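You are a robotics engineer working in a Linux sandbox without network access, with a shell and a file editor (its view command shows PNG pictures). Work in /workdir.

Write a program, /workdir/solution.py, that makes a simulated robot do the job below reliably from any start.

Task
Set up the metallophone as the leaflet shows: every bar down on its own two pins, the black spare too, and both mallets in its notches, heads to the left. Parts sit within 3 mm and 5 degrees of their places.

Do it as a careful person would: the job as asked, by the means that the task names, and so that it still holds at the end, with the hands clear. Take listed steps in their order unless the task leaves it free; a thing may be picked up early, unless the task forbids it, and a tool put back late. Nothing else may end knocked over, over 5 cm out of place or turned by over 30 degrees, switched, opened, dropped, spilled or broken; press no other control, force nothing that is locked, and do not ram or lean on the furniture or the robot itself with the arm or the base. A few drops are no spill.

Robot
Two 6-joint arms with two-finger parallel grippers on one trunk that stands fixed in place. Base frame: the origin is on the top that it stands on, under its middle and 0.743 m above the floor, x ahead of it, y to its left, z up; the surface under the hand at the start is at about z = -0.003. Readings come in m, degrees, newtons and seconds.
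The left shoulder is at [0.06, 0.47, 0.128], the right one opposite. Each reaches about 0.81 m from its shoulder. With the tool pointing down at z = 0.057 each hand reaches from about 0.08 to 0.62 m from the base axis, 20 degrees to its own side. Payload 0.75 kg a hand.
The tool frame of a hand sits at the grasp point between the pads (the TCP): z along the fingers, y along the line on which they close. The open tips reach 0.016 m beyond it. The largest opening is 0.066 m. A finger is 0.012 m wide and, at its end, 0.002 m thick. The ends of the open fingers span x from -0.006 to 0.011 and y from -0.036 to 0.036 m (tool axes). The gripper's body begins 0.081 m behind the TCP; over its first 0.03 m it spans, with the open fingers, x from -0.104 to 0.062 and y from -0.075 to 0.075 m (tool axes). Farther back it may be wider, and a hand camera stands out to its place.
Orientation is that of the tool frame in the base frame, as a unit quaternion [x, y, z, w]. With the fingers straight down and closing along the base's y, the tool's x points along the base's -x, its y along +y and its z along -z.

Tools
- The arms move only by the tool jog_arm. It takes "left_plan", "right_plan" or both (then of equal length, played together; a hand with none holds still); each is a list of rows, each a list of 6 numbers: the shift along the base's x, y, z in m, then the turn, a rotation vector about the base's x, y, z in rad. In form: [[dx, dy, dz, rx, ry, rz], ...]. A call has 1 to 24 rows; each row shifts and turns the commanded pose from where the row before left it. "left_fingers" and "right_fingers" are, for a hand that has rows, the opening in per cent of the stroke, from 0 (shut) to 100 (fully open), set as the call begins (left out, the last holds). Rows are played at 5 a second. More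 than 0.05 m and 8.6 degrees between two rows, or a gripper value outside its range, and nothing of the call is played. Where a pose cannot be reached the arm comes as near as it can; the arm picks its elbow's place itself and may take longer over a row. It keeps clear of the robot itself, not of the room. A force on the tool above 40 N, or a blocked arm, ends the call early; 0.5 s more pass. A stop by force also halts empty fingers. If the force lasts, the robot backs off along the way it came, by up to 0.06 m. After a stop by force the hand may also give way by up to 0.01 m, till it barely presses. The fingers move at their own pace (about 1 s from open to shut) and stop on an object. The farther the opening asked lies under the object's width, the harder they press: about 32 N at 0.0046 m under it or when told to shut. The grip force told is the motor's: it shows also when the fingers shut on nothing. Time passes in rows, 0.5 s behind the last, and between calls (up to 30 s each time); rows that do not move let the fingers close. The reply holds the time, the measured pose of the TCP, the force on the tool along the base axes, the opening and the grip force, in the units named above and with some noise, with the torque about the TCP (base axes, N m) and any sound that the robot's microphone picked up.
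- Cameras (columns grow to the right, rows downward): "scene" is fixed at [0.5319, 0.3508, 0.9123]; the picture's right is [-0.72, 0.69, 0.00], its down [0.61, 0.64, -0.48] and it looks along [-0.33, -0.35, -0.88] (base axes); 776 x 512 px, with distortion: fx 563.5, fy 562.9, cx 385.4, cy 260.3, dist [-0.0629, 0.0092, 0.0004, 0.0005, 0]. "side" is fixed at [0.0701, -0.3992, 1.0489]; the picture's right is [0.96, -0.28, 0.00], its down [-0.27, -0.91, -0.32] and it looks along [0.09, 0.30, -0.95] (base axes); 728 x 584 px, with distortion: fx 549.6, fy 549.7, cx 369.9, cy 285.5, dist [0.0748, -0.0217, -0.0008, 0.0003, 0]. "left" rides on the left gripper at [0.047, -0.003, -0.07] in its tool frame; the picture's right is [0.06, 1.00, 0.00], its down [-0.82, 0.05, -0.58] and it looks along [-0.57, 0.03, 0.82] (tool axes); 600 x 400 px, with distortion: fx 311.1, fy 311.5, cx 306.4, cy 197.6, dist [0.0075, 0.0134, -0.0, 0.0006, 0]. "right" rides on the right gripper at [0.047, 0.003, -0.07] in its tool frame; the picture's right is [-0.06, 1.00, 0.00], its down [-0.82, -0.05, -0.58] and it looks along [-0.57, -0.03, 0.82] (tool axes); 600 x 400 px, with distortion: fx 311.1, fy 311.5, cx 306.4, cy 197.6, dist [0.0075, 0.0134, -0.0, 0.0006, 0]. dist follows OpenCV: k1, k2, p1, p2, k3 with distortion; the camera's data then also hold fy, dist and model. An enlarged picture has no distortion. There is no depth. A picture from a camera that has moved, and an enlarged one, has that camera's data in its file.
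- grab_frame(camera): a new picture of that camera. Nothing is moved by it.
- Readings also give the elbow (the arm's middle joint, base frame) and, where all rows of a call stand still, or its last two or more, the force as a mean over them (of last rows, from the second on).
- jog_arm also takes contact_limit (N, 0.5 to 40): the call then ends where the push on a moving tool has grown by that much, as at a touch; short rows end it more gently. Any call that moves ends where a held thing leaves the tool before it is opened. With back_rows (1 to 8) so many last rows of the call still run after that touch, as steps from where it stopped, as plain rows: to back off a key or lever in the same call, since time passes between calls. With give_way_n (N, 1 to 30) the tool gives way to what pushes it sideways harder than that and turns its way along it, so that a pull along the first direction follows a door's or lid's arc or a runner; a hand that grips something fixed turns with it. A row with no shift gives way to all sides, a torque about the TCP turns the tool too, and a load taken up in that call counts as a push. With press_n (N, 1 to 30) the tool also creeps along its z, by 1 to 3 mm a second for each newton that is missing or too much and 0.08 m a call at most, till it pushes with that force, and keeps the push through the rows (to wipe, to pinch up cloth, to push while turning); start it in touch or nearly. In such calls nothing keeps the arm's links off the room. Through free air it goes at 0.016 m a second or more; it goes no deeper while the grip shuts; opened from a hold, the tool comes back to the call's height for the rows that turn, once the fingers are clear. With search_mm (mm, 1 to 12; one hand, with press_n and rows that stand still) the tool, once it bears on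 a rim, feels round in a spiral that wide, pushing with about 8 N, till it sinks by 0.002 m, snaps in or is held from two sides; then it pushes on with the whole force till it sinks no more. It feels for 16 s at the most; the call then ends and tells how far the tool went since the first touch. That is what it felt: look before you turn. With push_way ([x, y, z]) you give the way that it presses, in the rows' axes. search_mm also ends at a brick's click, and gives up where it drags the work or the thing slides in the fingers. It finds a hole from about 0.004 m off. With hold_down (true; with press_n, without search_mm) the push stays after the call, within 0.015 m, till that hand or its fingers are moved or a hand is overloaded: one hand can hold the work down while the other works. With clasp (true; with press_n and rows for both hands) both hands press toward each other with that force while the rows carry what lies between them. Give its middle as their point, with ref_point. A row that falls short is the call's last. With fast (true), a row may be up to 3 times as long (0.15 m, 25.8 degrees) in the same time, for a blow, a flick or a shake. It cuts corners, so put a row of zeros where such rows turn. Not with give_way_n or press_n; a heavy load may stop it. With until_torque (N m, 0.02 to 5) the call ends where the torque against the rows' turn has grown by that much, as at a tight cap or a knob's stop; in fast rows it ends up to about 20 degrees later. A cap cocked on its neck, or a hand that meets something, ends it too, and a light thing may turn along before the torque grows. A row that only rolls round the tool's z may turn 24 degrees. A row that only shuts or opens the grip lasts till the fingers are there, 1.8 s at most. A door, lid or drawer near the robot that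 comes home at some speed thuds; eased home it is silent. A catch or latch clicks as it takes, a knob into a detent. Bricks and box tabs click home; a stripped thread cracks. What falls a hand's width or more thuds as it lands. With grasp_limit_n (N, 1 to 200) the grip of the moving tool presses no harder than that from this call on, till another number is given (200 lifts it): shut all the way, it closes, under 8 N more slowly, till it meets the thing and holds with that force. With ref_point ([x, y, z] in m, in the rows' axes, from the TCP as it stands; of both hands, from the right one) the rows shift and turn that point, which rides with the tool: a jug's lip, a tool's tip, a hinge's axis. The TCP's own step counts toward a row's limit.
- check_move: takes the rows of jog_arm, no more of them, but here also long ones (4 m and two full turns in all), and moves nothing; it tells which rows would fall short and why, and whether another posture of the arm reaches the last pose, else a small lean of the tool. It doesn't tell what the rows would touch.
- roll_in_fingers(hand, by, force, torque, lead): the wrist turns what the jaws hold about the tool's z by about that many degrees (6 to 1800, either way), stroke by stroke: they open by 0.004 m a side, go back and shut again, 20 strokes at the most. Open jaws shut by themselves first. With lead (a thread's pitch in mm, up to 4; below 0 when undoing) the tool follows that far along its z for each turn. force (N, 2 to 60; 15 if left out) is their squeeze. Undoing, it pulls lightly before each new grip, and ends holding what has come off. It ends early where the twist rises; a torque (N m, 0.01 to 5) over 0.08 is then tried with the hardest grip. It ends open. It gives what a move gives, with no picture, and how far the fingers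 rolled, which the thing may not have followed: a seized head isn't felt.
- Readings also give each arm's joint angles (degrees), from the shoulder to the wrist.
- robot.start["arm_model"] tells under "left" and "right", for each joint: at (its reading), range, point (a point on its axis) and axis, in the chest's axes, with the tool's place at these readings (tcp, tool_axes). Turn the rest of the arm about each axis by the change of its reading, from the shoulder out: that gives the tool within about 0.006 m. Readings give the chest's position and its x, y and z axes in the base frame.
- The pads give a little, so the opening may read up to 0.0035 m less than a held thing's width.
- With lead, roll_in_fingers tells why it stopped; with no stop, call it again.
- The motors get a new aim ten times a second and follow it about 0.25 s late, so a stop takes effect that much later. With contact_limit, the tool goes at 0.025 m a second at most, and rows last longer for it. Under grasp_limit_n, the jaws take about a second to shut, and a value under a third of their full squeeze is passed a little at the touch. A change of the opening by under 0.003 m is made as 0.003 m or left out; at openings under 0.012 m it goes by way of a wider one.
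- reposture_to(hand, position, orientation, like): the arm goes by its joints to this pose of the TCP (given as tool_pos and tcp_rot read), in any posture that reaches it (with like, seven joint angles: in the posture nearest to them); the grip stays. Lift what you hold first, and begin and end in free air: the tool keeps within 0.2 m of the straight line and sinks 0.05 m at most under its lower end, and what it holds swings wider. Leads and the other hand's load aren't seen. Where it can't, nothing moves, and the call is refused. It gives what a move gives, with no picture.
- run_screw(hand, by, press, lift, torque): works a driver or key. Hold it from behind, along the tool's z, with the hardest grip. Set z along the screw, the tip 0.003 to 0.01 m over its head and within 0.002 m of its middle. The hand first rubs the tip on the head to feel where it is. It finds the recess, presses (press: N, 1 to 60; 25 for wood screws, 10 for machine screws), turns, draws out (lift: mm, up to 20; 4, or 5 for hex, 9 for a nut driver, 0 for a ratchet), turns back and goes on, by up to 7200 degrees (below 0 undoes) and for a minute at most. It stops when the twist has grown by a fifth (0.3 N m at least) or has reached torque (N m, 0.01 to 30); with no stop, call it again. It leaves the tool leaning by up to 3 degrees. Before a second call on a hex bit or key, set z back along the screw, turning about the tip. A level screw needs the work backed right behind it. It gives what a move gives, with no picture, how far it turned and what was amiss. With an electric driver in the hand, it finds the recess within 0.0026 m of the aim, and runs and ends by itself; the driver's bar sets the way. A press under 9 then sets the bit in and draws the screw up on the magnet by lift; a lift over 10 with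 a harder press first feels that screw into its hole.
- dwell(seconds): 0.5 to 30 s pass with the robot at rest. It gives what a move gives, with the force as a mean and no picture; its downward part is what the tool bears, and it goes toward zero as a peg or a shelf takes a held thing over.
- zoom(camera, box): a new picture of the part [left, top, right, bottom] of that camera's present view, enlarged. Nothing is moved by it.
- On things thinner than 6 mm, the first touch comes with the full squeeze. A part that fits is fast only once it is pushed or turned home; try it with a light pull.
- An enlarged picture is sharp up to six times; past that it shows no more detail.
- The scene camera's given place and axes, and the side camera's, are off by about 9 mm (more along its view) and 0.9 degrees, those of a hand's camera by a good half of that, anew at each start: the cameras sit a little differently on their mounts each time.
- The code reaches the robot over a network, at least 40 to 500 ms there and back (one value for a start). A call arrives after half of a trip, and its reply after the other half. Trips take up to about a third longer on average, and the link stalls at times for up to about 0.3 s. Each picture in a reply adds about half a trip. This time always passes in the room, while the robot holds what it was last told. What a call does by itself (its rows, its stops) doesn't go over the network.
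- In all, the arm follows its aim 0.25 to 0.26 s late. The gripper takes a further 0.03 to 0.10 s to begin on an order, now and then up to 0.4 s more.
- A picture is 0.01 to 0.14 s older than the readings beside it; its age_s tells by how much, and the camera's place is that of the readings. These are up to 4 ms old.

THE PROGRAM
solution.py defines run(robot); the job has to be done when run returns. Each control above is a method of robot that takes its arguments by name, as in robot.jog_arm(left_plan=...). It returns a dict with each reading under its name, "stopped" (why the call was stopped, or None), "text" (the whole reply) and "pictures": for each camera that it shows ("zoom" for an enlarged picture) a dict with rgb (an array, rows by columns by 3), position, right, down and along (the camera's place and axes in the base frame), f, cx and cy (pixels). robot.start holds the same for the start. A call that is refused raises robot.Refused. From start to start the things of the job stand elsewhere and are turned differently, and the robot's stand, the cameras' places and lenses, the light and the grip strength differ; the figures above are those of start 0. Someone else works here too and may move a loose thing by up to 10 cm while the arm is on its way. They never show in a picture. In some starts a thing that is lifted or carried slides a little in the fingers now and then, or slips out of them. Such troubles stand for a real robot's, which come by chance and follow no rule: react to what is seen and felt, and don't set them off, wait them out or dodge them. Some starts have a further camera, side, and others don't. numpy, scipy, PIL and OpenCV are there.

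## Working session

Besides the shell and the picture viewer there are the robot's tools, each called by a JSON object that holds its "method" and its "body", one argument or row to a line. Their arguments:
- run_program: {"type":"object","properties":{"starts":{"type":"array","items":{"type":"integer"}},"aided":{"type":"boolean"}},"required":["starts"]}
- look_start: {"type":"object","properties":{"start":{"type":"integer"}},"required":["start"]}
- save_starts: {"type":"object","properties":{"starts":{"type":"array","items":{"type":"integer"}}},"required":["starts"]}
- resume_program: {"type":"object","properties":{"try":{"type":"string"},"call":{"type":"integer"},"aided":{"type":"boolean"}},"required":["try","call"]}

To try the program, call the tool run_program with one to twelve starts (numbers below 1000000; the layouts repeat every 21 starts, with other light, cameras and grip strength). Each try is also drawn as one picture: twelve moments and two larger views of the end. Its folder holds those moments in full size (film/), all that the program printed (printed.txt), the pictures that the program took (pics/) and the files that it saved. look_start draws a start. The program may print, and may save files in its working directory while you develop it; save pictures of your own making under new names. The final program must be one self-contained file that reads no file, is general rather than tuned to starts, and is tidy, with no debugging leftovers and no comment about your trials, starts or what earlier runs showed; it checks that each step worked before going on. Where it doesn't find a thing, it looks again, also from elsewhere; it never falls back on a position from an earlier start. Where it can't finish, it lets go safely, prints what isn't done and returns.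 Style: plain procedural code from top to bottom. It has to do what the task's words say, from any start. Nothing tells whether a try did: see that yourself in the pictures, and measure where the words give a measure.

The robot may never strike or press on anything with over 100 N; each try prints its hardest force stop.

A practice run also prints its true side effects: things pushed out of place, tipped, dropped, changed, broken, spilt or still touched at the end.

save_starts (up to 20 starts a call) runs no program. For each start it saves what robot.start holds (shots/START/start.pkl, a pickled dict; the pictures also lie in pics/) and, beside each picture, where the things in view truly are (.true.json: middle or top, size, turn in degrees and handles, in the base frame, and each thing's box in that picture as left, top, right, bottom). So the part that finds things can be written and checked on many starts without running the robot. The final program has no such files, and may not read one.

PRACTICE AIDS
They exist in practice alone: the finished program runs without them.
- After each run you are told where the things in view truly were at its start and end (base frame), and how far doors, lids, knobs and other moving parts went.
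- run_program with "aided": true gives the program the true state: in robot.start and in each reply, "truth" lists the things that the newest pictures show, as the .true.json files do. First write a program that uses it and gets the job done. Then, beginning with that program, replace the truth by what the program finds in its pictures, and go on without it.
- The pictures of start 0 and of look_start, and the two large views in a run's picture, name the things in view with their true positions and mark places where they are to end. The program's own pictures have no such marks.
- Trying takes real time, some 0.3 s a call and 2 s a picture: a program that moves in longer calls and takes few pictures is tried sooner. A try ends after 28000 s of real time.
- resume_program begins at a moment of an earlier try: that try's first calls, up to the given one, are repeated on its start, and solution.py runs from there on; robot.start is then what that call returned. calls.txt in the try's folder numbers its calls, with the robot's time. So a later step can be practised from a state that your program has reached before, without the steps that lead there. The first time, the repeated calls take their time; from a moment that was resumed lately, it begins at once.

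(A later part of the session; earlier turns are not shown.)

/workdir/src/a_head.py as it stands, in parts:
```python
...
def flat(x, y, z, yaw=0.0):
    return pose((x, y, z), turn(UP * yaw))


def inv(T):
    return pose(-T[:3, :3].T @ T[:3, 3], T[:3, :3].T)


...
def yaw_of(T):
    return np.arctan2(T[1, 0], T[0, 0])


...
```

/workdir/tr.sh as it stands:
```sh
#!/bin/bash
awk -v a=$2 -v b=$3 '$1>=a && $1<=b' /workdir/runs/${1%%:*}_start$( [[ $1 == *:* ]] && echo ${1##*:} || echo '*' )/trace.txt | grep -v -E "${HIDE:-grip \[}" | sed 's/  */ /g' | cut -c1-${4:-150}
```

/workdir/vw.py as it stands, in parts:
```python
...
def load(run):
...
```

{"method": "run_program", "body": {
  "starts": [26,28,34,36,40],
  "aided": true
}}

```text
start 26: the program ran to its end; ended at 1711 s after 796 calls; force stops 0; side effects: none; picture: runs/026_start26/film.png
truly, at the start (base frame, m): metallophone frame middle [0.249, -0.121, 0.023], turned -106.0 degrees; long red bar middle [0.274, 0.247, 0.012], turned -23.0 degrees; long orange bar middle [0.325, -0.436, 0.012], turned -17.0 degrees; long yellow bar middle [0.398, 0.194, 0.012], turned -23.0 degrees; long green bar middle [0.497, -0.489, 0.012], turned -17.0 degrees; long teal bar middle [0.191, 0.282, 0.012], turned -23.0 degrees; long blue bar middle [0.411, -0.462, 0.012], turned -17.0 degrees; long purple bar middle [0.439, 0.177, 0.012], turned -23.0 degrees; short red bar middle [0.454, -0.475, 0.012], turned -17.0 degrees; short orange bar middle [0.315, 0.23, 0.012], turned -23.0 degrees; short yellow bar middle [0.282, -0.422, 0.012], turned -17.0 degrees; short green bar middle [0.54, -0.502, 0.012], turned -17.0 degrees; short teal bar middle [0.232, 0.265, 0.012], turned -23.0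 degrees; short blue bar middle [0.368, -0.449, 0.012], turned -17.0 degrees; spare black bar middle [0.357, 0.212, 0.012], turned -23.0 degrees; ball mallet middle [0.45, -0.121, 0.015], turned -91.0 degrees
truly, at the end (base frame, m): metallophone frame middle [0.249, -0.12, 0.023], turned -107.0 degrees; long red bar middle [0.321, 0.027, 0.04], turned -107.0 degrees; long orange bar middle [0.313, 0.003, 0.04], turned -106.0 degrees; long yellow bar middle [0.306, -0.024, 0.04], turned -106.0 degrees; long green bar middle [0.298, -0.049, 0.04], turned -107.0 degrees; long teal bar middle [0.291, -0.075, 0.04], turned -107.0 degrees; long blue bar middle [0.283, -0.101, 0.04], turned -107.0 degrees; long purple bar middle [0.276, -0.127, 0.04], turned 73.0 degrees; short red bar middle [0.267, -0.153, 0.04], turned -107.0 degrees; short orange bar middle [0.259, -0.178, 0.04], turned -107.0 degrees; short yellow bar middle [0.253, -0.204, 0.04], turned -107.0 degrees; short green bar middle [0.244, -0.231, 0.04], turned -107.0 degrees; short teal bar middle [0.237, -0.257, 0.04], turned -107.0 degrees; short blue bar middle [0.229, -0.284, 0.04], turned -107.0 degrees; spare black bar middle [0.317, -0.257, 0.02], turned 163.0 degrees; ball mallet middle [0.149, -0.091, 0.022], turned -106.0 degrees
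Setback: the DROP
Setback: the DROP
Setback: the DROP
Setback: the DROP
Setback: the long blue bar is not where it was seen
Setback: the DROP
Setback: the long purple bar is not where it was seen
Setback: the fingers did not get down beside the long purple bar
Setback: the fingers did not get down beside the long purple bar
Setback: the DROP
Setback: the DROP
Setback: the DROP
Setback: the second mallet is not where it was seen
The metallophone is set up.
setbacks 5 calls 796 pics 250 robot time 1704 real 1912

start 28: the program ran to its end; ended at 2168 s after 896 calls; force stops 0; side effects: none; picture: runs/026_start28/film.png
truly, at the start (base frame, m): metallophone frame middle [0.255, -0.053, 0.019], turned -71.0 degrees; long red bar middle [0.196, 0.283, 0.009], turned 22.0 degrees; long orange bar middle [0.216, -0.366, 0.009], turned -16.0 degrees; long yellow bar middle [0.321, 0.332, 0.009], turned 22.0 degrees; long green bar middle [0.389, -0.417, 0.009], turned -16.0 degrees; long teal bar middle [0.112, 0.25, 0.009], turned 22.0 degrees; long blue bar middle [0.302, -0.391, 0.009], turned -16.0 degrees; long purple bar middle [0.363, 0.349, 0.009], turned 22.0 degrees; short red bar middle [0.346, -0.404, 0.009], turned -16.0 degrees; short orange bar middle [0.237, 0.299, 0.009], turned 22.0 degrees; short yellow bar middle [0.173, -0.353, 0.009], turned -16.0 degrees; short green bar middle [0.432, -0.429, 0.009], turned -16.0 degrees; short teal bar middle [0.154, 0.266, 0.009], turned 22.0 degrees; short blue bar middle [0.26, -0.401, 0.007], turned 151.0 degrees; spare black bar middle [0.279, 0.316, 0.009], turned 22.0 degrees; ball mallet middle [0.46, 0.014, 0.011], turned -90.0 degrees
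truly, at the end (base frame, m): metallophone frame middle [0.255, -0.053, 0.019], turned -71.0 degrees; long red bar middle [0.228, 0.109, 0.037], turned -72.0 degrees; long orange bar middle [0.236, 0.084, 0.037], turned -71.0 degrees; long yellow bar middle [0.246, 0.059, 0.037], turned -71.0 degrees; long green bar middle [0.305, -0.182, 0.044], turned 124.0 degrees; long teal bar middle [0.263, 0.006, 0.037], turned -72.0 degrees; long blue bar middle [0.272, -0.018, 0.037], turned -71.0 degrees; long purple bar middle [0.279, -0.044, 0.037], turned -72.0 degrees; short red bar middle [0.289, -0.069, 0.037], turned -71.0 degrees; short orange bar middle [0.298, -0.094, 0.037], turned -71.0 degrees; short yellow bar middle [0.307, -0.12, 0.037], turned -71.0 degrees; short green bar middle [0.314, -0.146, 0.037], turned -71.0 degrees; short teal bar middle [0.251, 0.055, 0.024], turned 19.0 degrees; short blue bar middle [0.333, -0.198, 0.037], turned 109.0 degrees; spare black bar middle [0.412, -0.028, 0.0], turned -150.0 degrees; ball mallet middle [0.185, -0.079, 0.018], turned -71.0 degrees
Setback: the DROP
Setback: the spare black bar is not where it was seen
Setback: the spare black bar is not where it was seen
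Setback: the spare black bar is not where it was seen
Setback: the spare black bar is not where it was seen
Setback: the spare black bar is not where it was seen
Setback: the DROP
Setback: the long red bar is not where it was seen
Setback: the fingers did not get down beside the long orange bar
Setback: the DROP
Setback: the DROP
Setback: the long green bar is not where it was seen
Setback: the long green bar is not to be seen
Setback: the long green bar is not to be seen
Setback: the long green bar is not to be seen
Setback: the long green bar is not to be seen
Setback: the right arm was stopped: stopped in row 4 (right hand): the held thing left the tool; the commanded pose is now the measured one
Setback: the DROP
Setback: the short red bar is not where it was seen
Setback: the right arm was stopped: stopped in row 5 (right hand): the held thing left the tool; the commanded pose is now the measured one
Setback: the DROP
Setback: the short teal bar is not where it was seen
Setback: the short teal bar is not to be seen
Setback: the short teal bar is not to be seen
Setback: the short teal bar is not to be seen
Setback: the short teal bar is not to be seen
Setback: the DROP
Setback: the DROP
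Setback: the second mallet is not where it was seen
Setback: the fingers did not get hold of the second mallet
Not done: spare black bar, long green bar, short teal bar
setbacks 22 calls 896 pics 316 robot time 2165 real 2416

start 34: the program ran to its end; ended at 2140 s after 916 calls; force stops 2, the hardest at 43 N; side effects: none; picture: runs/026_start34/film.png
truly, at the start (base frame, m): metallophone frame middle [0.279, -0.034, 0.022], turned -75.0 degrees; long red bar middle [0.19, 0.283, 0.012], turned 11.0 degrees; long orange bar middle [0.338, -0.372, 0.012], turned 25.0 degrees; long yellow bar middle [0.322, 0.31, 0.012], turned 11.0 degrees; long green bar middle [0.501, -0.296, 0.012], turned 25.0 degrees; long teal bar middle [0.102, 0.265, 0.012], turned 11.0 degrees; long blue bar middle [0.419, -0.334, 0.012], turned 25.0 degrees; long purple bar middle [0.366, 0.319, 0.012], turned 11.0 degrees; short red bar middle [0.46, -0.315, 0.012], turned 25.0 degrees; short orange bar middle [0.234, 0.292, 0.012], turned 11.0 degrees; short yellow bar middle [0.297, -0.392, 0.012], turned 25.0 degrees; short green bar middle [0.541, -0.277, 0.012], turned 25.0 degrees; short teal bar middle [0.146, 0.274, 0.012], turned 11.0 degrees; short blue bar middle [0.424, -0.431, -0.001], turned -135.0 degrees; spare black bar middle [0.278, 0.301, 0.012], turned 11.0 degrees; ball mallet middle [0.44, -0.021, 0.014], turned -78.0 degrees
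truly, at the end (base frame, m): metallophone frame middle [0.278, -0.038, 0.022], turned -75.0 degrees; long red bar middle [0.262, 0.127, 0.04], turned 106.0 degrees; long orange bar middle [0.269, 0.101, 0.04], turned -75.0 degrees; long yellow bar middle [0.276, 0.075, 0.04], turned -75.0 degrees; long green bar middle [0.284, 0.048, 0.04], turned -75.0 degrees; long teal bar middle [0.29, 0.022, 0.04], turned -75.0 degrees; long blue bar middle [0.298, -0.003, 0.04], turned -75.0 degrees; long purple bar middle [0.304, -0.03, 0.04], turned -75.0 degrees; short red bar middle [0.31, -0.057, 0.04], turned 105.0 degrees; short orange bar middle [0.318, -0.083, 0.04], turned -74.0 degrees; short yellow bar middle [0.271, -0.271, 0.002], turned 147.0 degrees; short green bar middle [0.333, -0.134, 0.04], turned -75.0 degrees; short teal bar middle [0.34, -0.16, 0.04], turned -76.0 degrees; short blue bar middle [0.346, -0.186, 0.04], turned -75.0 degrees; spare black bar middle [0.408, -0.119, 0.02], turned -165.0 degrees; ball mallet middle [0.208, -0.059, 0.021], turned -75.0 degrees
Setback: the DROP
Setback: the DROP
Setback: the long green bar is not where it was seen
Setback: the DROP
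Setback: the long teal bar is not where it was seen
Setback: the DROP
Setback: the DROP
Setback: the short red bar is not where it was seen
Setback: the DROP
Setback: the short orange bar is not where it was seen
Setback: the DROP
Setback: the short yellow bar is not where it was seen
Setback: the short yellow bar is not where it was seen
Setback: the short yellow bar is not to be seen
Setback: the short yellow bar is not where it was seen
Setback: the short yellow bar is not where it was seen
Setback: the short teal bar has left the fingers
Setback: the DROP
Setback: the short blue bar is not where it was seen
Setback: the first mallet does not go into its seat
Setback: the first mallet is not seen in the fingers
Setback: the DROP
Setback: the second mallet is not where it was seen
Setback: the left arm was stopped: stopped in row 6 (left hand): the force on the tool passed its limit at 43 N (the readings are from after the stop); the commanded pose is now the measured one
Setback: the left arm was stopped: stopped in row 8 (left hand): the force on the tool passed its limit at 40 N (the readings are from after the stop); the commanded pose is now the measured one
Setback: the fingers did not get down beside the second mallet
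Setback: the second mallet is not where it was seen
Setback: the fingers did not get down beside the long green bar
Not done: short yellow bar, second mallet
setbacks 19 calls 916 pics 305 robot time 2137 real 2578

start 36: the program ran to its end; ended at 2051 s after 884 calls; force stops 0; side effects: none; picture: runs/026_start36/film.png
truly, at the start (base frame, m): metallophone frame middle [0.269, -0.062, 0.026], turned 97.0 degrees; long red bar middle [0.398, 0.305, 0.016], turned 10.0 degrees; long orange bar middle [0.399, -0.34, 0.016], turned 10.0 degrees; long yellow bar middle [0.531, 0.328, 0.016], turned 10.0 degrees; long green bar middle [0.576, -0.308, 0.016], turned 10.0 degrees; long teal bar middle [0.31, 0.29, 0.016], turned 10.0 degrees; long blue bar middle [0.487, -0.324, 0.016], turned 10.0 degrees; long purple bar middle [0.576, 0.335, 0.016], turned 10.0 degrees; short red bar middle [0.531, -0.316, 0.016], turned 10.0 degrees; short orange bar middle [0.443, 0.313, 0.016], turned 10.0 degrees; short yellow bar middle [0.354, -0.347, 0.016], turned 10.0 degrees; short green bar middle [0.62, -0.3, 0.016], turned 10.0 degrees; short teal bar middle [0.354, 0.298, 0.016], turned 10.0 degrees; short blue bar middle [0.443, -0.332, 0.016], turned 10.0 degrees; spare black bar middle [0.487, 0.32, 0.016], turned 10.0 degrees; ball mallet middle [0.486, -0.095, 0.019], turned -91.0 degrees
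truly, at the end (base frame, m): metallophone frame middle [0.269, -0.062, 0.026], turned 97.0 degrees; long red bar middle [0.26, -0.227, 0.044], turned 97.0 degrees; long orange bar middle [0.258, -0.2, 0.044], turned 96.0 degrees; long yellow bar middle [0.254, -0.174, 0.044], turned 97.0 degrees; long green bar middle [0.252, -0.147, 0.044], turned 96.0 degrees; long teal bar middle [0.247, -0.119, 0.044], turned 97.0 degrees; long blue bar middle [0.245, -0.093, 0.044], turned 97.0 degrees; long purple bar middle [0.241, -0.067, 0.044], turned 97.0 degrees; short red bar middle [0.24, -0.04, 0.044], turned 97.0 degrees; short orange bar middle [0.235, -0.013, 0.044], turned 97.0 degrees; short yellow bar middle [0.232, 0.015, 0.044], turned 97.0 degrees; short green bar middle [0.231, 0.041, 0.044], turned 97.0 degrees; short teal bar middle [0.227, 0.07, 0.044], turned 97.0 degrees; short blue bar middle [0.223, 0.095, 0.044], turned 96.0 degrees; spare black bar middle [0.153, 0.038, 0.024], turned 6.0 degrees; ball mallet middle [0.371, -0.049, 0.03], turned 96.0 degrees
Setback: the DROP
Setback: the long red bar is not where it was seen
Setback: the DROP
Setback: the DROP
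Setback: the DROP
Setback: the long teal bar is not where it was seen
Setback: the DROP
Setback: the long blue bar is not where it was seen
Setback: the DROP
Setback: the DROP
Setback: the short teal bar is not where it was seen
Setback: the DROP
Setback: the short blue bar is not where it was seen
Setback: the fingers did not get down beside the short blue bar
Setback: the DROP
Setback: the fingers did not get hold of the first mallet
Setback: the fingers did not get hold of the first mallet
Setback: the fingers did not get hold of the first mallet
Setback: the fingers did not get hold of the first mallet
Setback: the fingers did not get hold of the first mallet
Setback: the DROP
Setback: the fingers did not get hold of the second mallet
Not done: first mallet, second mallet
setbacks 12 calls 884 pics 277 robot time 2047 real 2299

start 40: the program ran to its end; ended at 2323 s after 973 calls; force stops 0; side effects: bar is still touched; picture: runs/026_start40/film.png
truly, at the start (base frame, m): metallophone frame middle [0.228, -0.076, 0.021], turned -90.0 degrees; long red bar middle [0.18, 0.281, 0.01], turned -8.0 degrees; long orange bar middle [0.245, -0.457, 0.01], turned 24.0 degrees; long yellow bar middle [0.314, 0.263, 0.01], turned -8.0 degrees; long green bar middle [0.409, -0.384, 0.01], turned 24.0 degrees; long teal bar middle [0.091, 0.293, 0.01], turned -8.0 degrees; long blue bar middle [0.327, -0.421, 0.01], turned 24.0 degrees; long purple bar middle [0.358, 0.257, 0.01], turned -8.0 degrees; short red bar middle [0.368, -0.402, 0.01], turned 24.0 degrees; short orange bar middle [0.224, 0.275, 0.01], turned -8.0 degrees; short yellow bar middle [0.203, -0.476, 0.01], turned 24.0 degrees; short green bar middle [0.45, -0.366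, 0.01], turned 24.0 degrees; short teal bar middle [0.135, 0.287, 0.01], turned -8.0 degrees; short blue bar middle [0.331, -0.521, -0.003], turned 13.0 degrees; spare black bar middle [0.269, 0.269, 0.01], turned -8.0 degrees; ball mallet middle [0.399, -0.111, 0.013], turned -83.0 degrees
truly, at the end (base frame, m): metallophone frame middle [0.288, -0.064, 0.021], turned -116.0 degrees; long red bar middle [0.385, 0.07, 0.038], turned -116.0 degrees; long orange bar middle [0.355, -0.022, 0.038], turned 64.0 degrees; long yellow bar middle [0.361, 0.022, 0.038], turned -116.0 degrees; long green bar middle [0.347, -0.003, 0.042], turned -116.0 degrees; long teal bar middle [0.337, -0.028, 0.043], turned -116.0 degrees; long blue bar middle [0.324, -0.051, 0.038], turned -116.0 degrees; long purple bar middle [0.337, -0.044, 0.047], turned -116.0 degrees; short red bar middle [0.295, -0.211, 0.014], turned -1.0 degrees; short orange bar middle [0.288, -0.123, 0.038], turned -116.0 degrees; short yellow bar middle [0.278, -0.149, 0.038], turned -116.0 degrees; short green bar middle [0.265, -0.173, 0.038], turned -116.0 degrees; short teal bar middle [0.254, -0.196, 0.038], turned -116.0 degrees; short blue bar middle [0.241, -0.222, 0.038], turned -115.0 degrees; spare black bar middle [0.333, -0.21, 0.018], turned 155.0 degrees; ball mallet middle [0.22, -0.04, 0.02], turned -116.0 degrees
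Setback: the DROP
Setback: the DROP
Setback: the DROP
Setback: the long orange bar is not where it was seen
Setback: the long orange bar is not to be seen
Setback: the long orange bar is not to be seen
Setback: the long orange bar is not to be seen
Setback: the long orange bar is not to be seen
Setback: the DROP
Setback: the DROP
Setback: the long teal bar is not where it was seen
Setback: the DROP
Setback: the DROP
Setback: the long purple bar is not where it was seen
Setback: the long purple bar is not where it was seen
Setback: the long purple bar is not where it was seen
Setback: the long purple bar is not to be seen
Setback: the long purple bar is not where it was seen
Setback: the DROP
Setback: the short red bar has left the fingers
Setback: the short red bar has left the fingers
Setback: the frame is not where it was
Setback: the left hand does not see the frame where it should be
Setback: the short orange bar is not where it was seen
Setback: the DROP
Setback: the right arm was stopped: stopped in row 4 (right hand): the held thing left the tool; the commanded pose is now the measured one
Setback: the DROP
Setback: the DROP
Setback: the fingers did not get down beside the first mallet
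Setback: the second mallet is not seen in the fingers
Setback: the second mallet is not seen in the fingers
Setback: the long teal bar is not where it was seen
Setback: the long teal bar is not to be seen
Setback: the long teal bar is not to be seen
Setback: the fingers did not get down beside the long blue bar
Setback: the fingers did not get down beside the long blue bar
cut short by the setback limit
setbacks 26 calls 973 pics 334 robot time 2323 real 2726
```

```bash
cd /workdir && cat > dr.py <<'E'
from vw import *
import re
def tp(t):
    return flat(*t['centre'],np.radians(t['yaw']))
for d in sorted(glob.glob('/workdir/runs/%s_*'%sys.argv[1])):
    L=pickle.load(open(d+'/log.pkl','rb')); lines=open(d+'/trace.txt').read().splitlines(); print('==',d[-11:])
    for i,l in enumerate(lines):
        m=re.match(r'\s*(\d+).* DROP (.*?) \[',l)
        if not m: continue
        n,name=int(m[1]),m[2]; goes=0; ok=False; end=n
        for q in lines[i+1:]:
            if '========' in q:
                if name not in q: break
                goes+=1
            if 'stand_clear' in q: break
            ok|='SEATED' in q; end=int(q.split()[0])
        th=fr=None
        for c,T in L['truth']:
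            for t in T:
                if t['name']=='metallophone frame' and c<=n: fr=t
                if th is None and n<c<=end and t['name']==name: th=t
        txt=''
        if th:
            R=inv(tp(fr))@tp(th); txt='frame xy %4.0f %4.0f z %3.0f yaw %4.0f tilt %s'%(*(R[:2,3]*1000),R[2,3]*1000+29,np.degrees(yaw_of(R)),th['tilt'])
        if len(sys.argv)>2 or not ok or goes>3 or (th and th['tilt']>60): print(n,name[:-4],txt,'goes',goes,'ok' if ok else 'FAILED')
E
python3 dr.py 026 all
```

```text
== 026_start26
29 spare black frame xy -291  -17 z  14 yaw   75 tilt 11 goes 1 ok
101 long orange frame xy  281  160 z  18 yaw   88 tilt 0 goes 1 ok
145 long yellow frame xy -310   46 z  18 yaw   68 tilt 0 goes 1 ok
237 long blue frame xy   32  115 z  28 yaw    8 tilt 21 goes 2 ok
286 long purple frame xy -206   29 z   2 yaw    5 tilt 180 goes 5 ok
403 short orange frame xy -282  -58 z  13 yaw   86 tilt 10 goes 1 ok
543 short blue frame xy  264  196 z  18 yaw  104 tilt 0 goes 1 ok
635 second ma  goes 2 ok
== 026_start28
30 spare black frame xy   27  157 z  10 yaw  101 tilt 90 goes 5 FAILED
148 long red frame xy -252   43 z   3 yaw   11 tilt 0 goes 2 ok
226 long orange frame xy  275 -107 z  19 yaw   54 tilt 0 goes 1 ok
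296 long green frame xy  143    6 z  54 yaw -163 tilt 90 goes 5 FAILED
485 short red frame xy  237    6 z   3 yaw   37 tilt 0 goes 3 ok
647 short teal frame xy -103   31 z  34 yaw   90 tilt 23 goes 5 FAILED
766 short blue frame xy  244  -20 z   3 yaw  157 tilt 180 goes 1 ok
842 second ma  goes 3 ok
== 026_start34
79 long red frame xy -250   22 z   3 yaw  164 tilt 180 goes 1 ok
174 long green frame xy   84   32 z  54 yaw   46 tilt 13 goes 2 ok
219 long teal frame xy -222  -29 z   3 yaw   17 tilt 0 goes 2 ok
271 long blue frame xy  267   42 z  14 yaw   81 tilt 10 goes 1 ok
342 short red frame xy  215   55 z  24 yaw  -54 tilt 157 goes 2 ok
411 short orange frame xy -312   47 z  19 yaw   86 tilt 0 goes 3 ok
472 short yellow frame xy  123    5 z  54 yaw  -45 tilt 53 goes 5 FAILED
684 short blue frame xy  260  -17 z   5 yaw   -8 tilt 18 goes 2 ok
806 second ma  goes 5 FAILED
== 026_start36
52 long red frame xy  239 -126 z  12 yaw  -76 tilt 6 goes 3 ok
123 long orange frame xy -235  -55 z  26 yaw  -39 tilt 10 goes 1 ok
164 long yellow frame xy  358 -306 z  19 yaw  -86 tilt 0 goes 2 ok
256 long teal frame xy  213  -76 z  12 yaw  -56 tilt 8 goes 3 ok
324 long blue frame xy -234 -116 z  18 yaw  -87 tilt 3 goes 2 ok
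443 short yellow frame xy -237  -39 z  18 yaw  -59 tilt 3 goes 1 ok
540 short teal frame xy  305 -117 z  18 yaw  -87 tilt 17 goes 2 ok
586 short blue frame xy -223  -64 z   3 yaw  176 tilt 180 goes 3 ok
654 first ma  goes 5 FAILED
726 second ma  goes 5 FAILED
== 026_start40
28 spare black frame xy -138   19 z  46 yaw  -16 tilt 0 goes 1 ok
70 long red frame xy -224   25 z   2 yaw    6 tilt 0 goes 1 ok
113 long orange frame xy  -65   43 z  54 yaw  101 tilt 90 goes 5 FAILED
213 long yellow frame xy -333   87 z  18 yaw   80 tilt 0 goes 1 ok
303 long teal frame xy -365 -135 z  18 yaw   81 tilt 0 goes 2 ok
346 long blue frame xy  297   87 z  16 yaw   96 tilt 12 goes 1 ok
392 long purple frame xy  -39   35 z  53 yaw    0 tilt 8 goes 5 FAILED
470 short red frame xy  128   65 z  22 yaw  106 tilt 90 goes 5 FAILED
578 short orange frame xy   20  -44 z  35 yaw -168 tilt 160 goes 2 ok
629 short yellow frame xy   94   42 z  51 yaw   -7 tilt 12 goes 1 ok
753 short blue frame xy  276  132 z  12 yaw  -81 tilt 166 goes 1 ok
```

```bash
cd /workdir && HIDE="spot|misfit|seat\?|frame sup" ./tr.sh 026:40 473 492 110 | awk '{$2="";print}' | paste - -; echo; HIDE="spot|misfit|seat\?|fit#|worth" ./tr.sh 026:34 815 860 100 | awk '{$2="";print}' | grep -B7 -m1 "force on" ; python3 - <<'E'
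import json,glob
o=[]
for s in range(21):
    for f in glob.glob(f'/workdir/shots/{s}/pics/*.true.json'):
        t=[t for t in json.load(open(f))['things'] if t['name']=='short blue bar']
        if t: o.append((s,t[0]['tilt'])); break
print(o)
E
```

```text
473  travel r [ 296.1 -195. 104.2] left [1.6 3. 0.7] [ 0.3 -0.4 0.4] w 65.5	474  fit#283 red sup 0.64 n 43 off 3.0 [ 6.5 -2.2 -1.4] [-3.5 -0.1 0.4] 0.6
474  worth 0.00	474  fit#284 red sup 0.45 n 45 off 2.9 [ 6.7 -3. -4.5] [-0.9 0.1 1.1] 0.5
474  worth 0.00	474  fit#285 red sup 0.57 n 46 off 4.3 [-7.7 -0.6 -4.2] [ 17.2 0.3 -22.5] 0.6 0.5
474  worth 0.00	474  fit#286 red sup 0.77 n 38 off 1.0 [ 2.3 -1.1 1.1] [ 1.2 -0. 0.5] 0.8
474  worth 0.77	474  fit#287 red sup 0.00 n 0 off 0.0 [0. 0. 0.] [ 0. -0. 0.]
474  worth 0.00	474  fit#288 red sup 0.60 n 44 off 3.2 [ 7.3 -3. -3.9] [-2.5 0. 1.1] 0.6
474  worth 0.00	474  fit#289 red sup 0.62 n 95 off 2.9 [ 1.9 -6.4 18.2] [-7.8 -0.5 -1.1] 0.7 0.4
474  worth 0.00	474  fit#290 black sup 1.00 n 99 off 2.3 [ 0.8 0.3 -0.1] [0.1 0. 1.6] 1.0 1.0
474  at [ 290.3 -168.6 22.1] yaw -4.0 tilt 1.2	474  plan right cost 1.0 way -1 place -18 open 40 lean 0 seat
474  grasp	475  travel r [ 289.2 -184.3 104. ] left [-1.5 -0.8 -2. ] [-0.4 0.4 0.3] w 65.5
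477  down r [ 289.2 -184.3 52.3] left [-1.2 1.8 -1.2] [0. 0.1 0.3] w 39.5	478  fit#291 red sup 0.83 n 61 off 2.8 [ 5.4 -1. 2.5] [-0.1 0.1 0.3] 0.8
478  tip [ -6.5 -14.9 10.9] True	479  down r [ 294.5 -185.7 54.8] left [-0.1 -0.2 -1. ] [-0.2 0.1 -0. ] w 39.5
480  fit#292 red sup 0.74 n 64 off 1.9 [-0.4 -3.2 -2. ] [-0.2 0.1 0. ] 0.8 0.5 0.5	480  tip [ 0.4 -14.7 15.5] True
481  go r [ 294. -188.9 33.8] left [ 2.3 -0.4 1.1] [-0.1 0.1 -0.2] w 39.5	482  fit#293 red sup 0.72 n 75 off 1.5 [ 0.2 -2.9 -1. ] [-0.4 0. -0. ] 0.8 0.3 0.4
482  tip [ 2. -15.2 -2.3] True	483  go r [ 293.9 -191.7 32.8] left [-1.9 -1.1 -2.7] [-0.3 0.1 0.5] w 39.5
484  fit#294 red sup 0.85 n 92 off 3.4 [ 1.2 -4.3 -4.1] [-2.9 0.4 -0.5] 1.0 0.3 0.5	484  tip [ -2.6 -14.8 -3.4] True
486  go r [ 293.3 -193.9 51.3] left [-4.3 -0. -6. ] [-0.7 0.6 -0.3] w 16.6	487  go r [ 289. -194. 107.2] left [-1.2 1.2 -0.6] [0. 0.2 0.2] w 16.6
487  deliver	488  travel r [ 244.8 -103.6 107. ] left [-8.3 3. 2.2] [-1.9 -0.4 4.1] w 24.2
488  SETBACK the short red bar has left the fingers	488  advance ======== short red bar
488  deliver	489  travel r [ 244.8 -103.6 107. ] left [-6.7 7.2 -0.3] [-0. -0. 0.4] w 24.4
489  SETBACK the short red bar has left the fingers	489  advance ======== short red bar
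489  put_back	490  travel r [ 293.3 -193.9 106.2] left [ 21.7 -10.5 0.5] [ 0.3 1.1 -6.8] w 22.1
491  down r [ 293.3 -193.9 42.3] left [ 3.7 -5.6 1.8] [-0.2 0.3 -1.1] w 23.9	492  go r [ 293.3 -193.9 30.3] left [ 2.7 -2. 6.1] [ 0.2 -0. -0.5] w 23.9
492  let_go	

836  travel l [246. 49.7 103.3] left [-0.8 -0.6 -2.6] [0.1 0.1 0.2] w 65.8
837  at [408. 91.9 5.7] yaw 104.7 tilt -1.6
837  plan left cost 1.5 way 1 place 126 open 27 lean 10 seat
837  grasp
838  travel l [290.1 61. 103.5] left [ 1.1 0. -2.7] [0.7 0.1 0.6] w 65.8
840  down l [290.1 61. 33.1] left [ 5.5 -6.8 28.9] [-2.5 -1.4 0.2] w 28.0
841  tip [ -8.9 121.8 44.1] True
842  !! stopped in row 6 (left hand): the force on the tool passed its limit at 43 N (the rea
[(0, 0), (1, 13), (2, 15), (3, 4), (4, 0), (5, 0), (6, 0), (7, 10), (8, 11), (9, 10), (10, 0), (11, 0), (12, 0), (13, 4), (14, 0), (15, 0), (16, 0), (17, 18), (18, 0), (19, 4), (20, 0)]
```

```bash
cd /workdir && wc -l src/*.py && cat src/a_head.py src/d_arm.py
```

```text
   90 src/a_head.py
  129 src/b_model.py
  266 src/c_track.py
  264 src/d_arm.py
  217 src/e_find.py
  278 src/f_sight.py
  156 src/g_plan.py
  341 src/h_job.py
  103 src/z_debug.py
 1844 total
"""Sets up the metallophone: the spare bar, the bars from long to short, then the two mallets."""
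from itertools import cycle, product
from types import SimpleNamespace

import cv2
import numpy as np
from scipy.optimize import linear_sum_assignment
from scipy.spatial.transform import Rotation

MM = 0.001
DEG = np.pi / 180
UP = np.array([0.0, 0.0, 1.0])


# ---------------------------------------------------------------- poses

def pose(position=(0, 0, 0), rotation=None):
    T = np.eye(4)
    T[:3, 3] = position
    if rotation is not None:
        T[:3, :3] = rotation
    return T


def turn(vector):
    return Rotation.from_rotvec(vector).as_matrix()


def turn_of(R):
    return Rotation.from_matrix(R[:3, :3]).as_rotvec()


def flat(x, y, z, yaw=0.0):
    return pose((x, y, z), turn(UP * yaw))


def inv(T):
    return pose(-T[:3, :3].T @ T[:3, 3], T[:3, :3].T)


def moved(T, points):
    return np.asarray(points) @ T[:3, :3].T + T[:3, 3]


def shifted(T, shift):
    return pose(T[:3, 3] + shift, T[:3, :3])


def yaw_of(T):
    return np.arctan2(T[1, 0], T[0, 0])


def wrap(angle):
    return (angle + np.pi) % (2 * np.pi) - np.pi


def unit(v):
    return v / (norm(v)[..., None] + 1e-12)


def dot(a, b):
    return np.einsum('...i,...i->...', a, b)


def norm(v):
    return np.sqrt(dot(v, v))


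def twist(d):
    """The pose change for six numbers: a shift and a rotation vector."""
    return pose(d[:3], turn(d[3:]))


def twist_of(T):
    return np.r_[T[:3, 3], turn_of(T)]


def carry(T):
    """The matrix that takes a twist given in the axes of T to the axes that T is given in."""
    A = np.zeros((6, 6))
    A[:3, :3] = A[3:, 3:] = T[:3, :3]
    A[:3, 3:] = np.cross(T[:3, 3], T[:3, :3].T).T
    return A


def doubt(shift, tilt, about=None):
    """Covariance of a pose: shifts in mm and turns in degrees, along and about the axes of a pose."""
    sigma = np.r_[np.ones(3) * shift * MM, np.ones(3) * tilt * DEG]
    A = np.eye(6) if about is None else carry(about)
    return A @ np.diag(sigma ** 2) @ A.T


# ---------------------------------------------------------------- the arms

STROKE, TIP = 0.066, np.array([0.0025, 0.0, 0.016])
LINK, WRIST, FOLDED, REACH, ELBOW_ROOM = 0.303, 0.2, 0.172, 0.592, 0.028
DOWN = np.diag([-1.0, 1.0, -1.0])
TRAVEL, MIDDLE = 0.088, 0.3
POSTS = [(15, 0.32, 0.25, 24), (35, 0.22, 0.25, 28), (78, 0.24, 0.25, 28), (52, 0.41, 0.25, 18)]


class Setback(Exception):
    """A step didn't work out; the job goes on from what is then seen."""


def make_arm(robot, name):
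    """offset is what the true joint angles have more than the read ones; side is where each joint is in its play."""
    model, start = robot.start['arm_model'][name], robot.start
    live = [k for k, (low, high) in enumerate(model['range']) if high > low]
    chest = pose(start['chest position'], np.array(start['chest axes']).T)
    home = pose(model['tcp'], Rotation.from_matrix(np.array(model['tool_axes']).T).as_matrix())
    arm = SimpleNamespace(robot=robot, name=name, live=live, zero=np.radians(model['at'])[live], home=chest @ home,
                          limits=np.radians(model['range'])[live], points=moved(chest, model['point'])[live],
                          axes=unit(np.array(model['axis'])[live] @ chest[:3, :3].T), offset=np.zeros(6),
                          side=np.zeros(6), held=None, grip=None, move=None, parked=False, adrift=True, finger_fits=[],
                          posts=list(POSTS))
    note_readings(arm, start)
    arm.mount = arm.told_mount = inv(tool_pose(arm)) @ view_of(start['pictures'][name]).T
    return arm


def note_readings(arm, reply):
    read = pose(reply[arm.name + '_tool_pos'], Rotation.from_quat(reply[arm.name + '_tcp_rot']).as_matrix())
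    arm.joints = solve_joints(arm, read, np.radians(reply[arm.name + '_joint angles'])[arm.live])
    arm.width = reply[arm.name + '_gripper_width']


def tool_at(arm, joints):
    """The tool's pose at these joint angles, and how it shifts and turns with each of them."""
    T, axes, points = np.eye(4), [], []
    for axis, point, angle in zip(arm.axes, arm.points, joints - arm.zero):
        axes.append(T[:3, :3] @ axis)
        points.append(moved(T, point))
        R = cv2.Rodrigues(axis * angle)[0]
        T = T @ pose(point - R @ point, R)
    T = T @ arm.home
    return T, np.r_[np.cross(axes, T[:3, 3] - points).T, np.transpose(axes)]


def tool_pose(arm):
    return tool_at(arm, arm.joints + arm.offset)[0]


def step_between(A, B):
    """The shift and the turn, both in the base's axes, that lead from one pose to another."""
    return np.r_[B[:3, 3] - A[:3, 3], turn_of(B @ inv(A))]


def solve_joints(arm, T, joints):
    """The joint angles near the given ones that bring the tool nearest to T."""
    for _ in range(30):
        here, J = tool_at(arm, joints)
        miss = step_between(here, T)
        if norm(miss) < 1e-5:
            break
        change = np.linalg.solve(J.T @ J + 1e-5 * np.eye(6), J.T @ miss)
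        joints = joints + change / max(1, np.abs(change).max() / 0.4)
    return joints


def wrist_of(arm, T):
    """The way from the shoulder to the wrist, for one tool pose or an array of them."""
    return T[..., :3, 3] - WRIST * T[..., :3, 2] - arm.points[1]


def stretch(arm, T):
    return norm(wrist_of(arm, T))


def elbow_out(arm, T):
    """How far the elbow of a folded arm swings out beyond the robot's side, where a wall may be."""
    wrist = wrist_of(arm, T)
    slope = np.arcsin(unit(wrist)[..., 2]) + np.arccos(np.minimum(norm(wrist) / (2 * LINK), 1))
    return LINK * np.minimum(np.cos(slope), 0) * unit(wrist[..., :2])[..., 1] * np.sign(arm.points[1, 1])


def within_limits(arm, joints, margin):
    return np.all((joints > arm.limits[:, 0] + margin) & (joints < arm.limits[:, 1] - margin))


def joints_for(arm, T, margin=2 * DEG):
    """The joint readings that put the tool at T with the elbow up, or None."""
    if not FOLDED < stretch(arm, T) < REACH + 5 * MM:
        return None
    x, y, _ = wrist_of(arm, T)
    joints = np.r_[np.arctan2(y, x) * arm.axes[0, 2], np.radians([15, 75, 0, 90, 0])]
    joints[5] = yaw_of(inv(tool_at(arm, joints)[0]) @ T) * (arm.axes[5] @ arm.home[:3, 2])
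    joints = wrap(solve_joints(arm, T, joints) - arm.offset)
    return joints if within_limits(arm, joints, margin) else None


def jog(arm, rows, opening=None):
    order = {arm.name + '_plan': [[float(v) for v in row] for row in rows]}
    if opening is not None:
        order[arm.name + '_fingers'] = float(np.clip(100 * opening / STROKE, 0, 100))
    reply = arm.robot.jog_arm(**order)
    note_readings(arm, reply)
    arm.parked = False
    if reply['stopped']:
        arm.side = np.zeros(6)
        raise Setback('the %s arm was stopped: %s' % (arm.name, reply['stopped']))


def play_and_sag(arm, joints):
    """How far friction makes each joint trail its command, and how far the arm's weight bends it."""
    lever = norm((tool_at(arm, joints)[0][:3, 3] - arm.points[1])[:2])
    return np.radians([0.33, 0.33 + 0.85 * lever, 0.4, 0.18, 0.18, 0.33]), np.radians([0, 1.7 * lever, 0.6, 0, 0, 0])


def aim_for(arm, joints, side):
    """The command that leaves the joints at these angles when they bear on this side of their play."""
    play, sag = play_and_sag(arm, joints)
    return joints + play * side - sag


def line(arm, start, end, bow=0.0, turn_midway=False):
    """Tool poses along a line from one joint command to another; the line may bow along x."""
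    first, last = (tool_at(arm, aim)[0][:3, 3] for aim in (start, end))
    poses = []
    for u in np.linspace(0, 1, 25):
        shares = np.r_[[u] * 5, np.clip(3 * u - 1, 0, 1) if turn_midway else u]
        position = first + u * (last - first) + (4 * u * (1 - u) * bow, 0, 0)
        poses.append(pose(position, tool_at(arm, start + shares * (end - start))[0][:3, :3]))
    return poses


def rows_along(poses, pace, least=2):
    """Rows that lead along some poses, easing in and out; pace is their mean length."""
    steps = np.array([step_between(a, b) for a, b in zip(poses, poses[1:])])
    way = np.r_[0, np.cumsum(np.maximum(norm(steps[:, :3]) / pace, norm(steps[:, 3:]) / (5 * DEG)) + 1e-9)]
    t = np.linspace(0, 1, max(least, int(np.ceil(way[-1]))) + 1)
    stops = []
    for at in np.interp(t * t * (3 - 2 * t) * way[-1], way, np.arange(len(way))):
        k = min(int(at), len(steps) - 1)
        stops.append(pose(poses[k][:3, 3] + (at - k) * steps[k, :3], turn((at - k) * steps[k, 3:]) @ poses[k][:3, :3]))
    return [step_between(a, b) for a, b in zip(stops, stops[1:])]


def play_rows(arm, rows, settle, opening=None):
    rows = rows + [np.zeros(6)] * settle
    first = (len(rows) - 1) % 24 + 1
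    jog(arm, rows[:first], opening)
    for k in range(first, len(rows), 24):
        jog(arm, rows[k:k + 24])


def take_up(arm, side):
    """Rows that bring the joints to bear on one side of their play without moving them."""
    if np.abs(side - arm.side).max() < 0.05:
        return []
    return rows_along(line(arm, aim_for(arm, arm.joints, arm.side), aim_for(arm, arm.joints, side)), 0.02, 3)


def joints_near(arm, T):
    goal = solve_joints(arm, T, arm.joints + arm.offset) - arm.offset
    if stretch(arm, T) > REACH + 8 * MM or not within_limits(arm, goal, 0):
        raise Setback('the %s arm is at the end of its reach' % arm.name)
    return goal


def go(arm, T, pace=0.012, settle=4):
    """A short straight move of the tool; a joint is not reversed for a trifle."""
    start, change = arm.joints, joints_near(arm, T) - arm.joints
    change[(change * arm.side <= 0) & (np.abs(change) < 0.12 * DEG)] = 0
    side = np.where(change == 0, arm.side, np.sign(change))
    rows = rows_along(line(arm, aim_for(arm, start, side), aim_for(arm, start + change, side)), pace)
    play_rows(arm, take_up(arm, side) + rows, settle)
    arm.side = side


def come_down(arm, T, gain=1.0):
    """An exact move: its last stretch is straight down, and on it the joints bear on the same side every time."""
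    goal = joints_near(arm, T)
    fall = goal - solve_joints(arm, shifted(T, UP * 8 * MM), goal + arm.offset) + arm.offset
    goal, side = arm.joints + gain * (goal - arm.joints), np.where(np.abs(fall) > 0.05 * DEG, np.sign(fall), 1.0)
    aims = [aim_for(arm, arm.joints, arm.side), aim_for(arm, goal - fall - 0.15 * DEG * side, -side),
            aim_for(arm, goal - fall, side), aim_for(arm, goal, side)]
    rows = [row for a, b, least in zip(aims, aims[1:], (4, 2, 5)) for row in rows_along(line(arm, a, b), 0.012, least)]
    play_rows(arm, rows, 4)
    arm.side = side


def lowest_point(arm, T):
    tip = moved(T, TIP)[2]
    return tip if arm.held is None else min(tip, moved(T @ arm.grip, arm.held.ends)[:, 2].min() - arm.held.belly)


def lifted(arm, T, height=TRAVEL, like=()):
    """A tool pose raised till the hand and its load are at a height.

    It gives way to or from the shoulder, so that the arm is no more stretched or folded than is safe or than at some poses.
    """
    reach = max([REACH + 4 * MM] + [stretch(arm, other) for other in like])
    room = max([ELBOW_ROOM + 6 * MM] + [elbow_out(arm, other) for other in like or [T]])
    T = shifted(T, UP * max(height - lowest_point(arm, T), 0))
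    outward = unit(wrist_of(arm, T) * [1, 1, 0]) * MM
    while stretch(arm, T) > reach and T[2, 3] < arm.points[1, 2] + 0.3:
        T = shifted(T, -outward)
    while elbow_out(arm, T) > room:
        T = shifted(T, outward)
    return T


def rise(arm, height=TRAVEL, settle=0):
    here = tool_pose(arm)
    if lowest_point(arm, here) < height - 0.012:
        go(arm, lifted(arm, here, height), 0.015, settle=settle)


def travel(arm, T, settle=4):
    """Takes the tool over the things to T, clear of what stands around the table's middle.

    Empty fingers are opened on the way, and a mallet is turned midway.
    """
    goal = joints_for(arm, T)
    if goal is None:
        raise Setback('the %s arm does not reach there' % arm.name)
    rise(arm)
    side = np.where(np.abs(goal - arm.joints) > 0.1 * DEG, np.sign(goal - arm.joints), arm.side)
    a, b = tool_pose(arm)[:3, 3], T[:3, 3]
    unwieldy = arm.held is not None and not arm.held.is_bar and abs(goal[5] - arm.joints[5]) > 30 * DEG
    bow = (MIDDLE - (a[0] + b[0]) / 2) * np.clip((abs(a[1] - b[1]) - 0.1) / 0.3 + unwieldy, 0, 0.6)
    aim = aim_for(arm, goal, side)
    poses = line(arm, aim_for(arm, arm.joints, arm.side), aim, bow, unwieldy)
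    floor = min(lowest_point(arm, poses[0]), lowest_point(arm, poses[-1]))
    humps = 0.04 * unwieldy * np.sin(np.linspace(0, np.pi, len(poses)))
    poses = [lifted(arm, stop, floor + hump, (poses[0], poses[-1])) for stop, hump in zip(poses, humps)]
    play_rows(arm, rows_along(poses, 0.03), settle, None if arm.held else STROKE)
    play, sag = play_and_sag(arm, goal)
    arm.side = np.clip((aim + sag - arm.joints) / play, -1, 1)
    if norm(step_between(tool_pose(arm), T)[:3]) > 0.04:
        raise Setback('the %s arm did not get there' % arm.name)


def stance(arm, azimuth, radius, height, lean=0):
    """The tool at a distance from the shoulder, its camera looking outward; azimuth (inward) and lean are in degrees."""
    way = -np.sign(arm.points[1, 1]) * azimuth * DEG
    x, y, _ = arm.points[1] + radius * np.array([np.cos(way), np.sin(way), 0])
    return pose((x, y, height), turn(UP * way) @ turn((0, lean * DEG, 0)) @ DOWN)


def park(arm):
    if not arm.parked:
        travel(arm, stance(arm, 7, 0.27, 0.22), 0)
        arm.parked = True


def look(arm):
    """A picture from the hand, placed where the camera is believed to be."""
    view = view_of(arm.robot.grab_frame(camera=arm.name)['pictures'][arm.name])
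    arm.joints = solve_joints(arm, view.T @ inv(arm.told_mount), arm.joints)
    view.T = tool_pose(arm) @ arm.mount
    hide_fingers(view, arm.mount, arm.width if arm.held is None else arm.held.width - MM)
    return view
```

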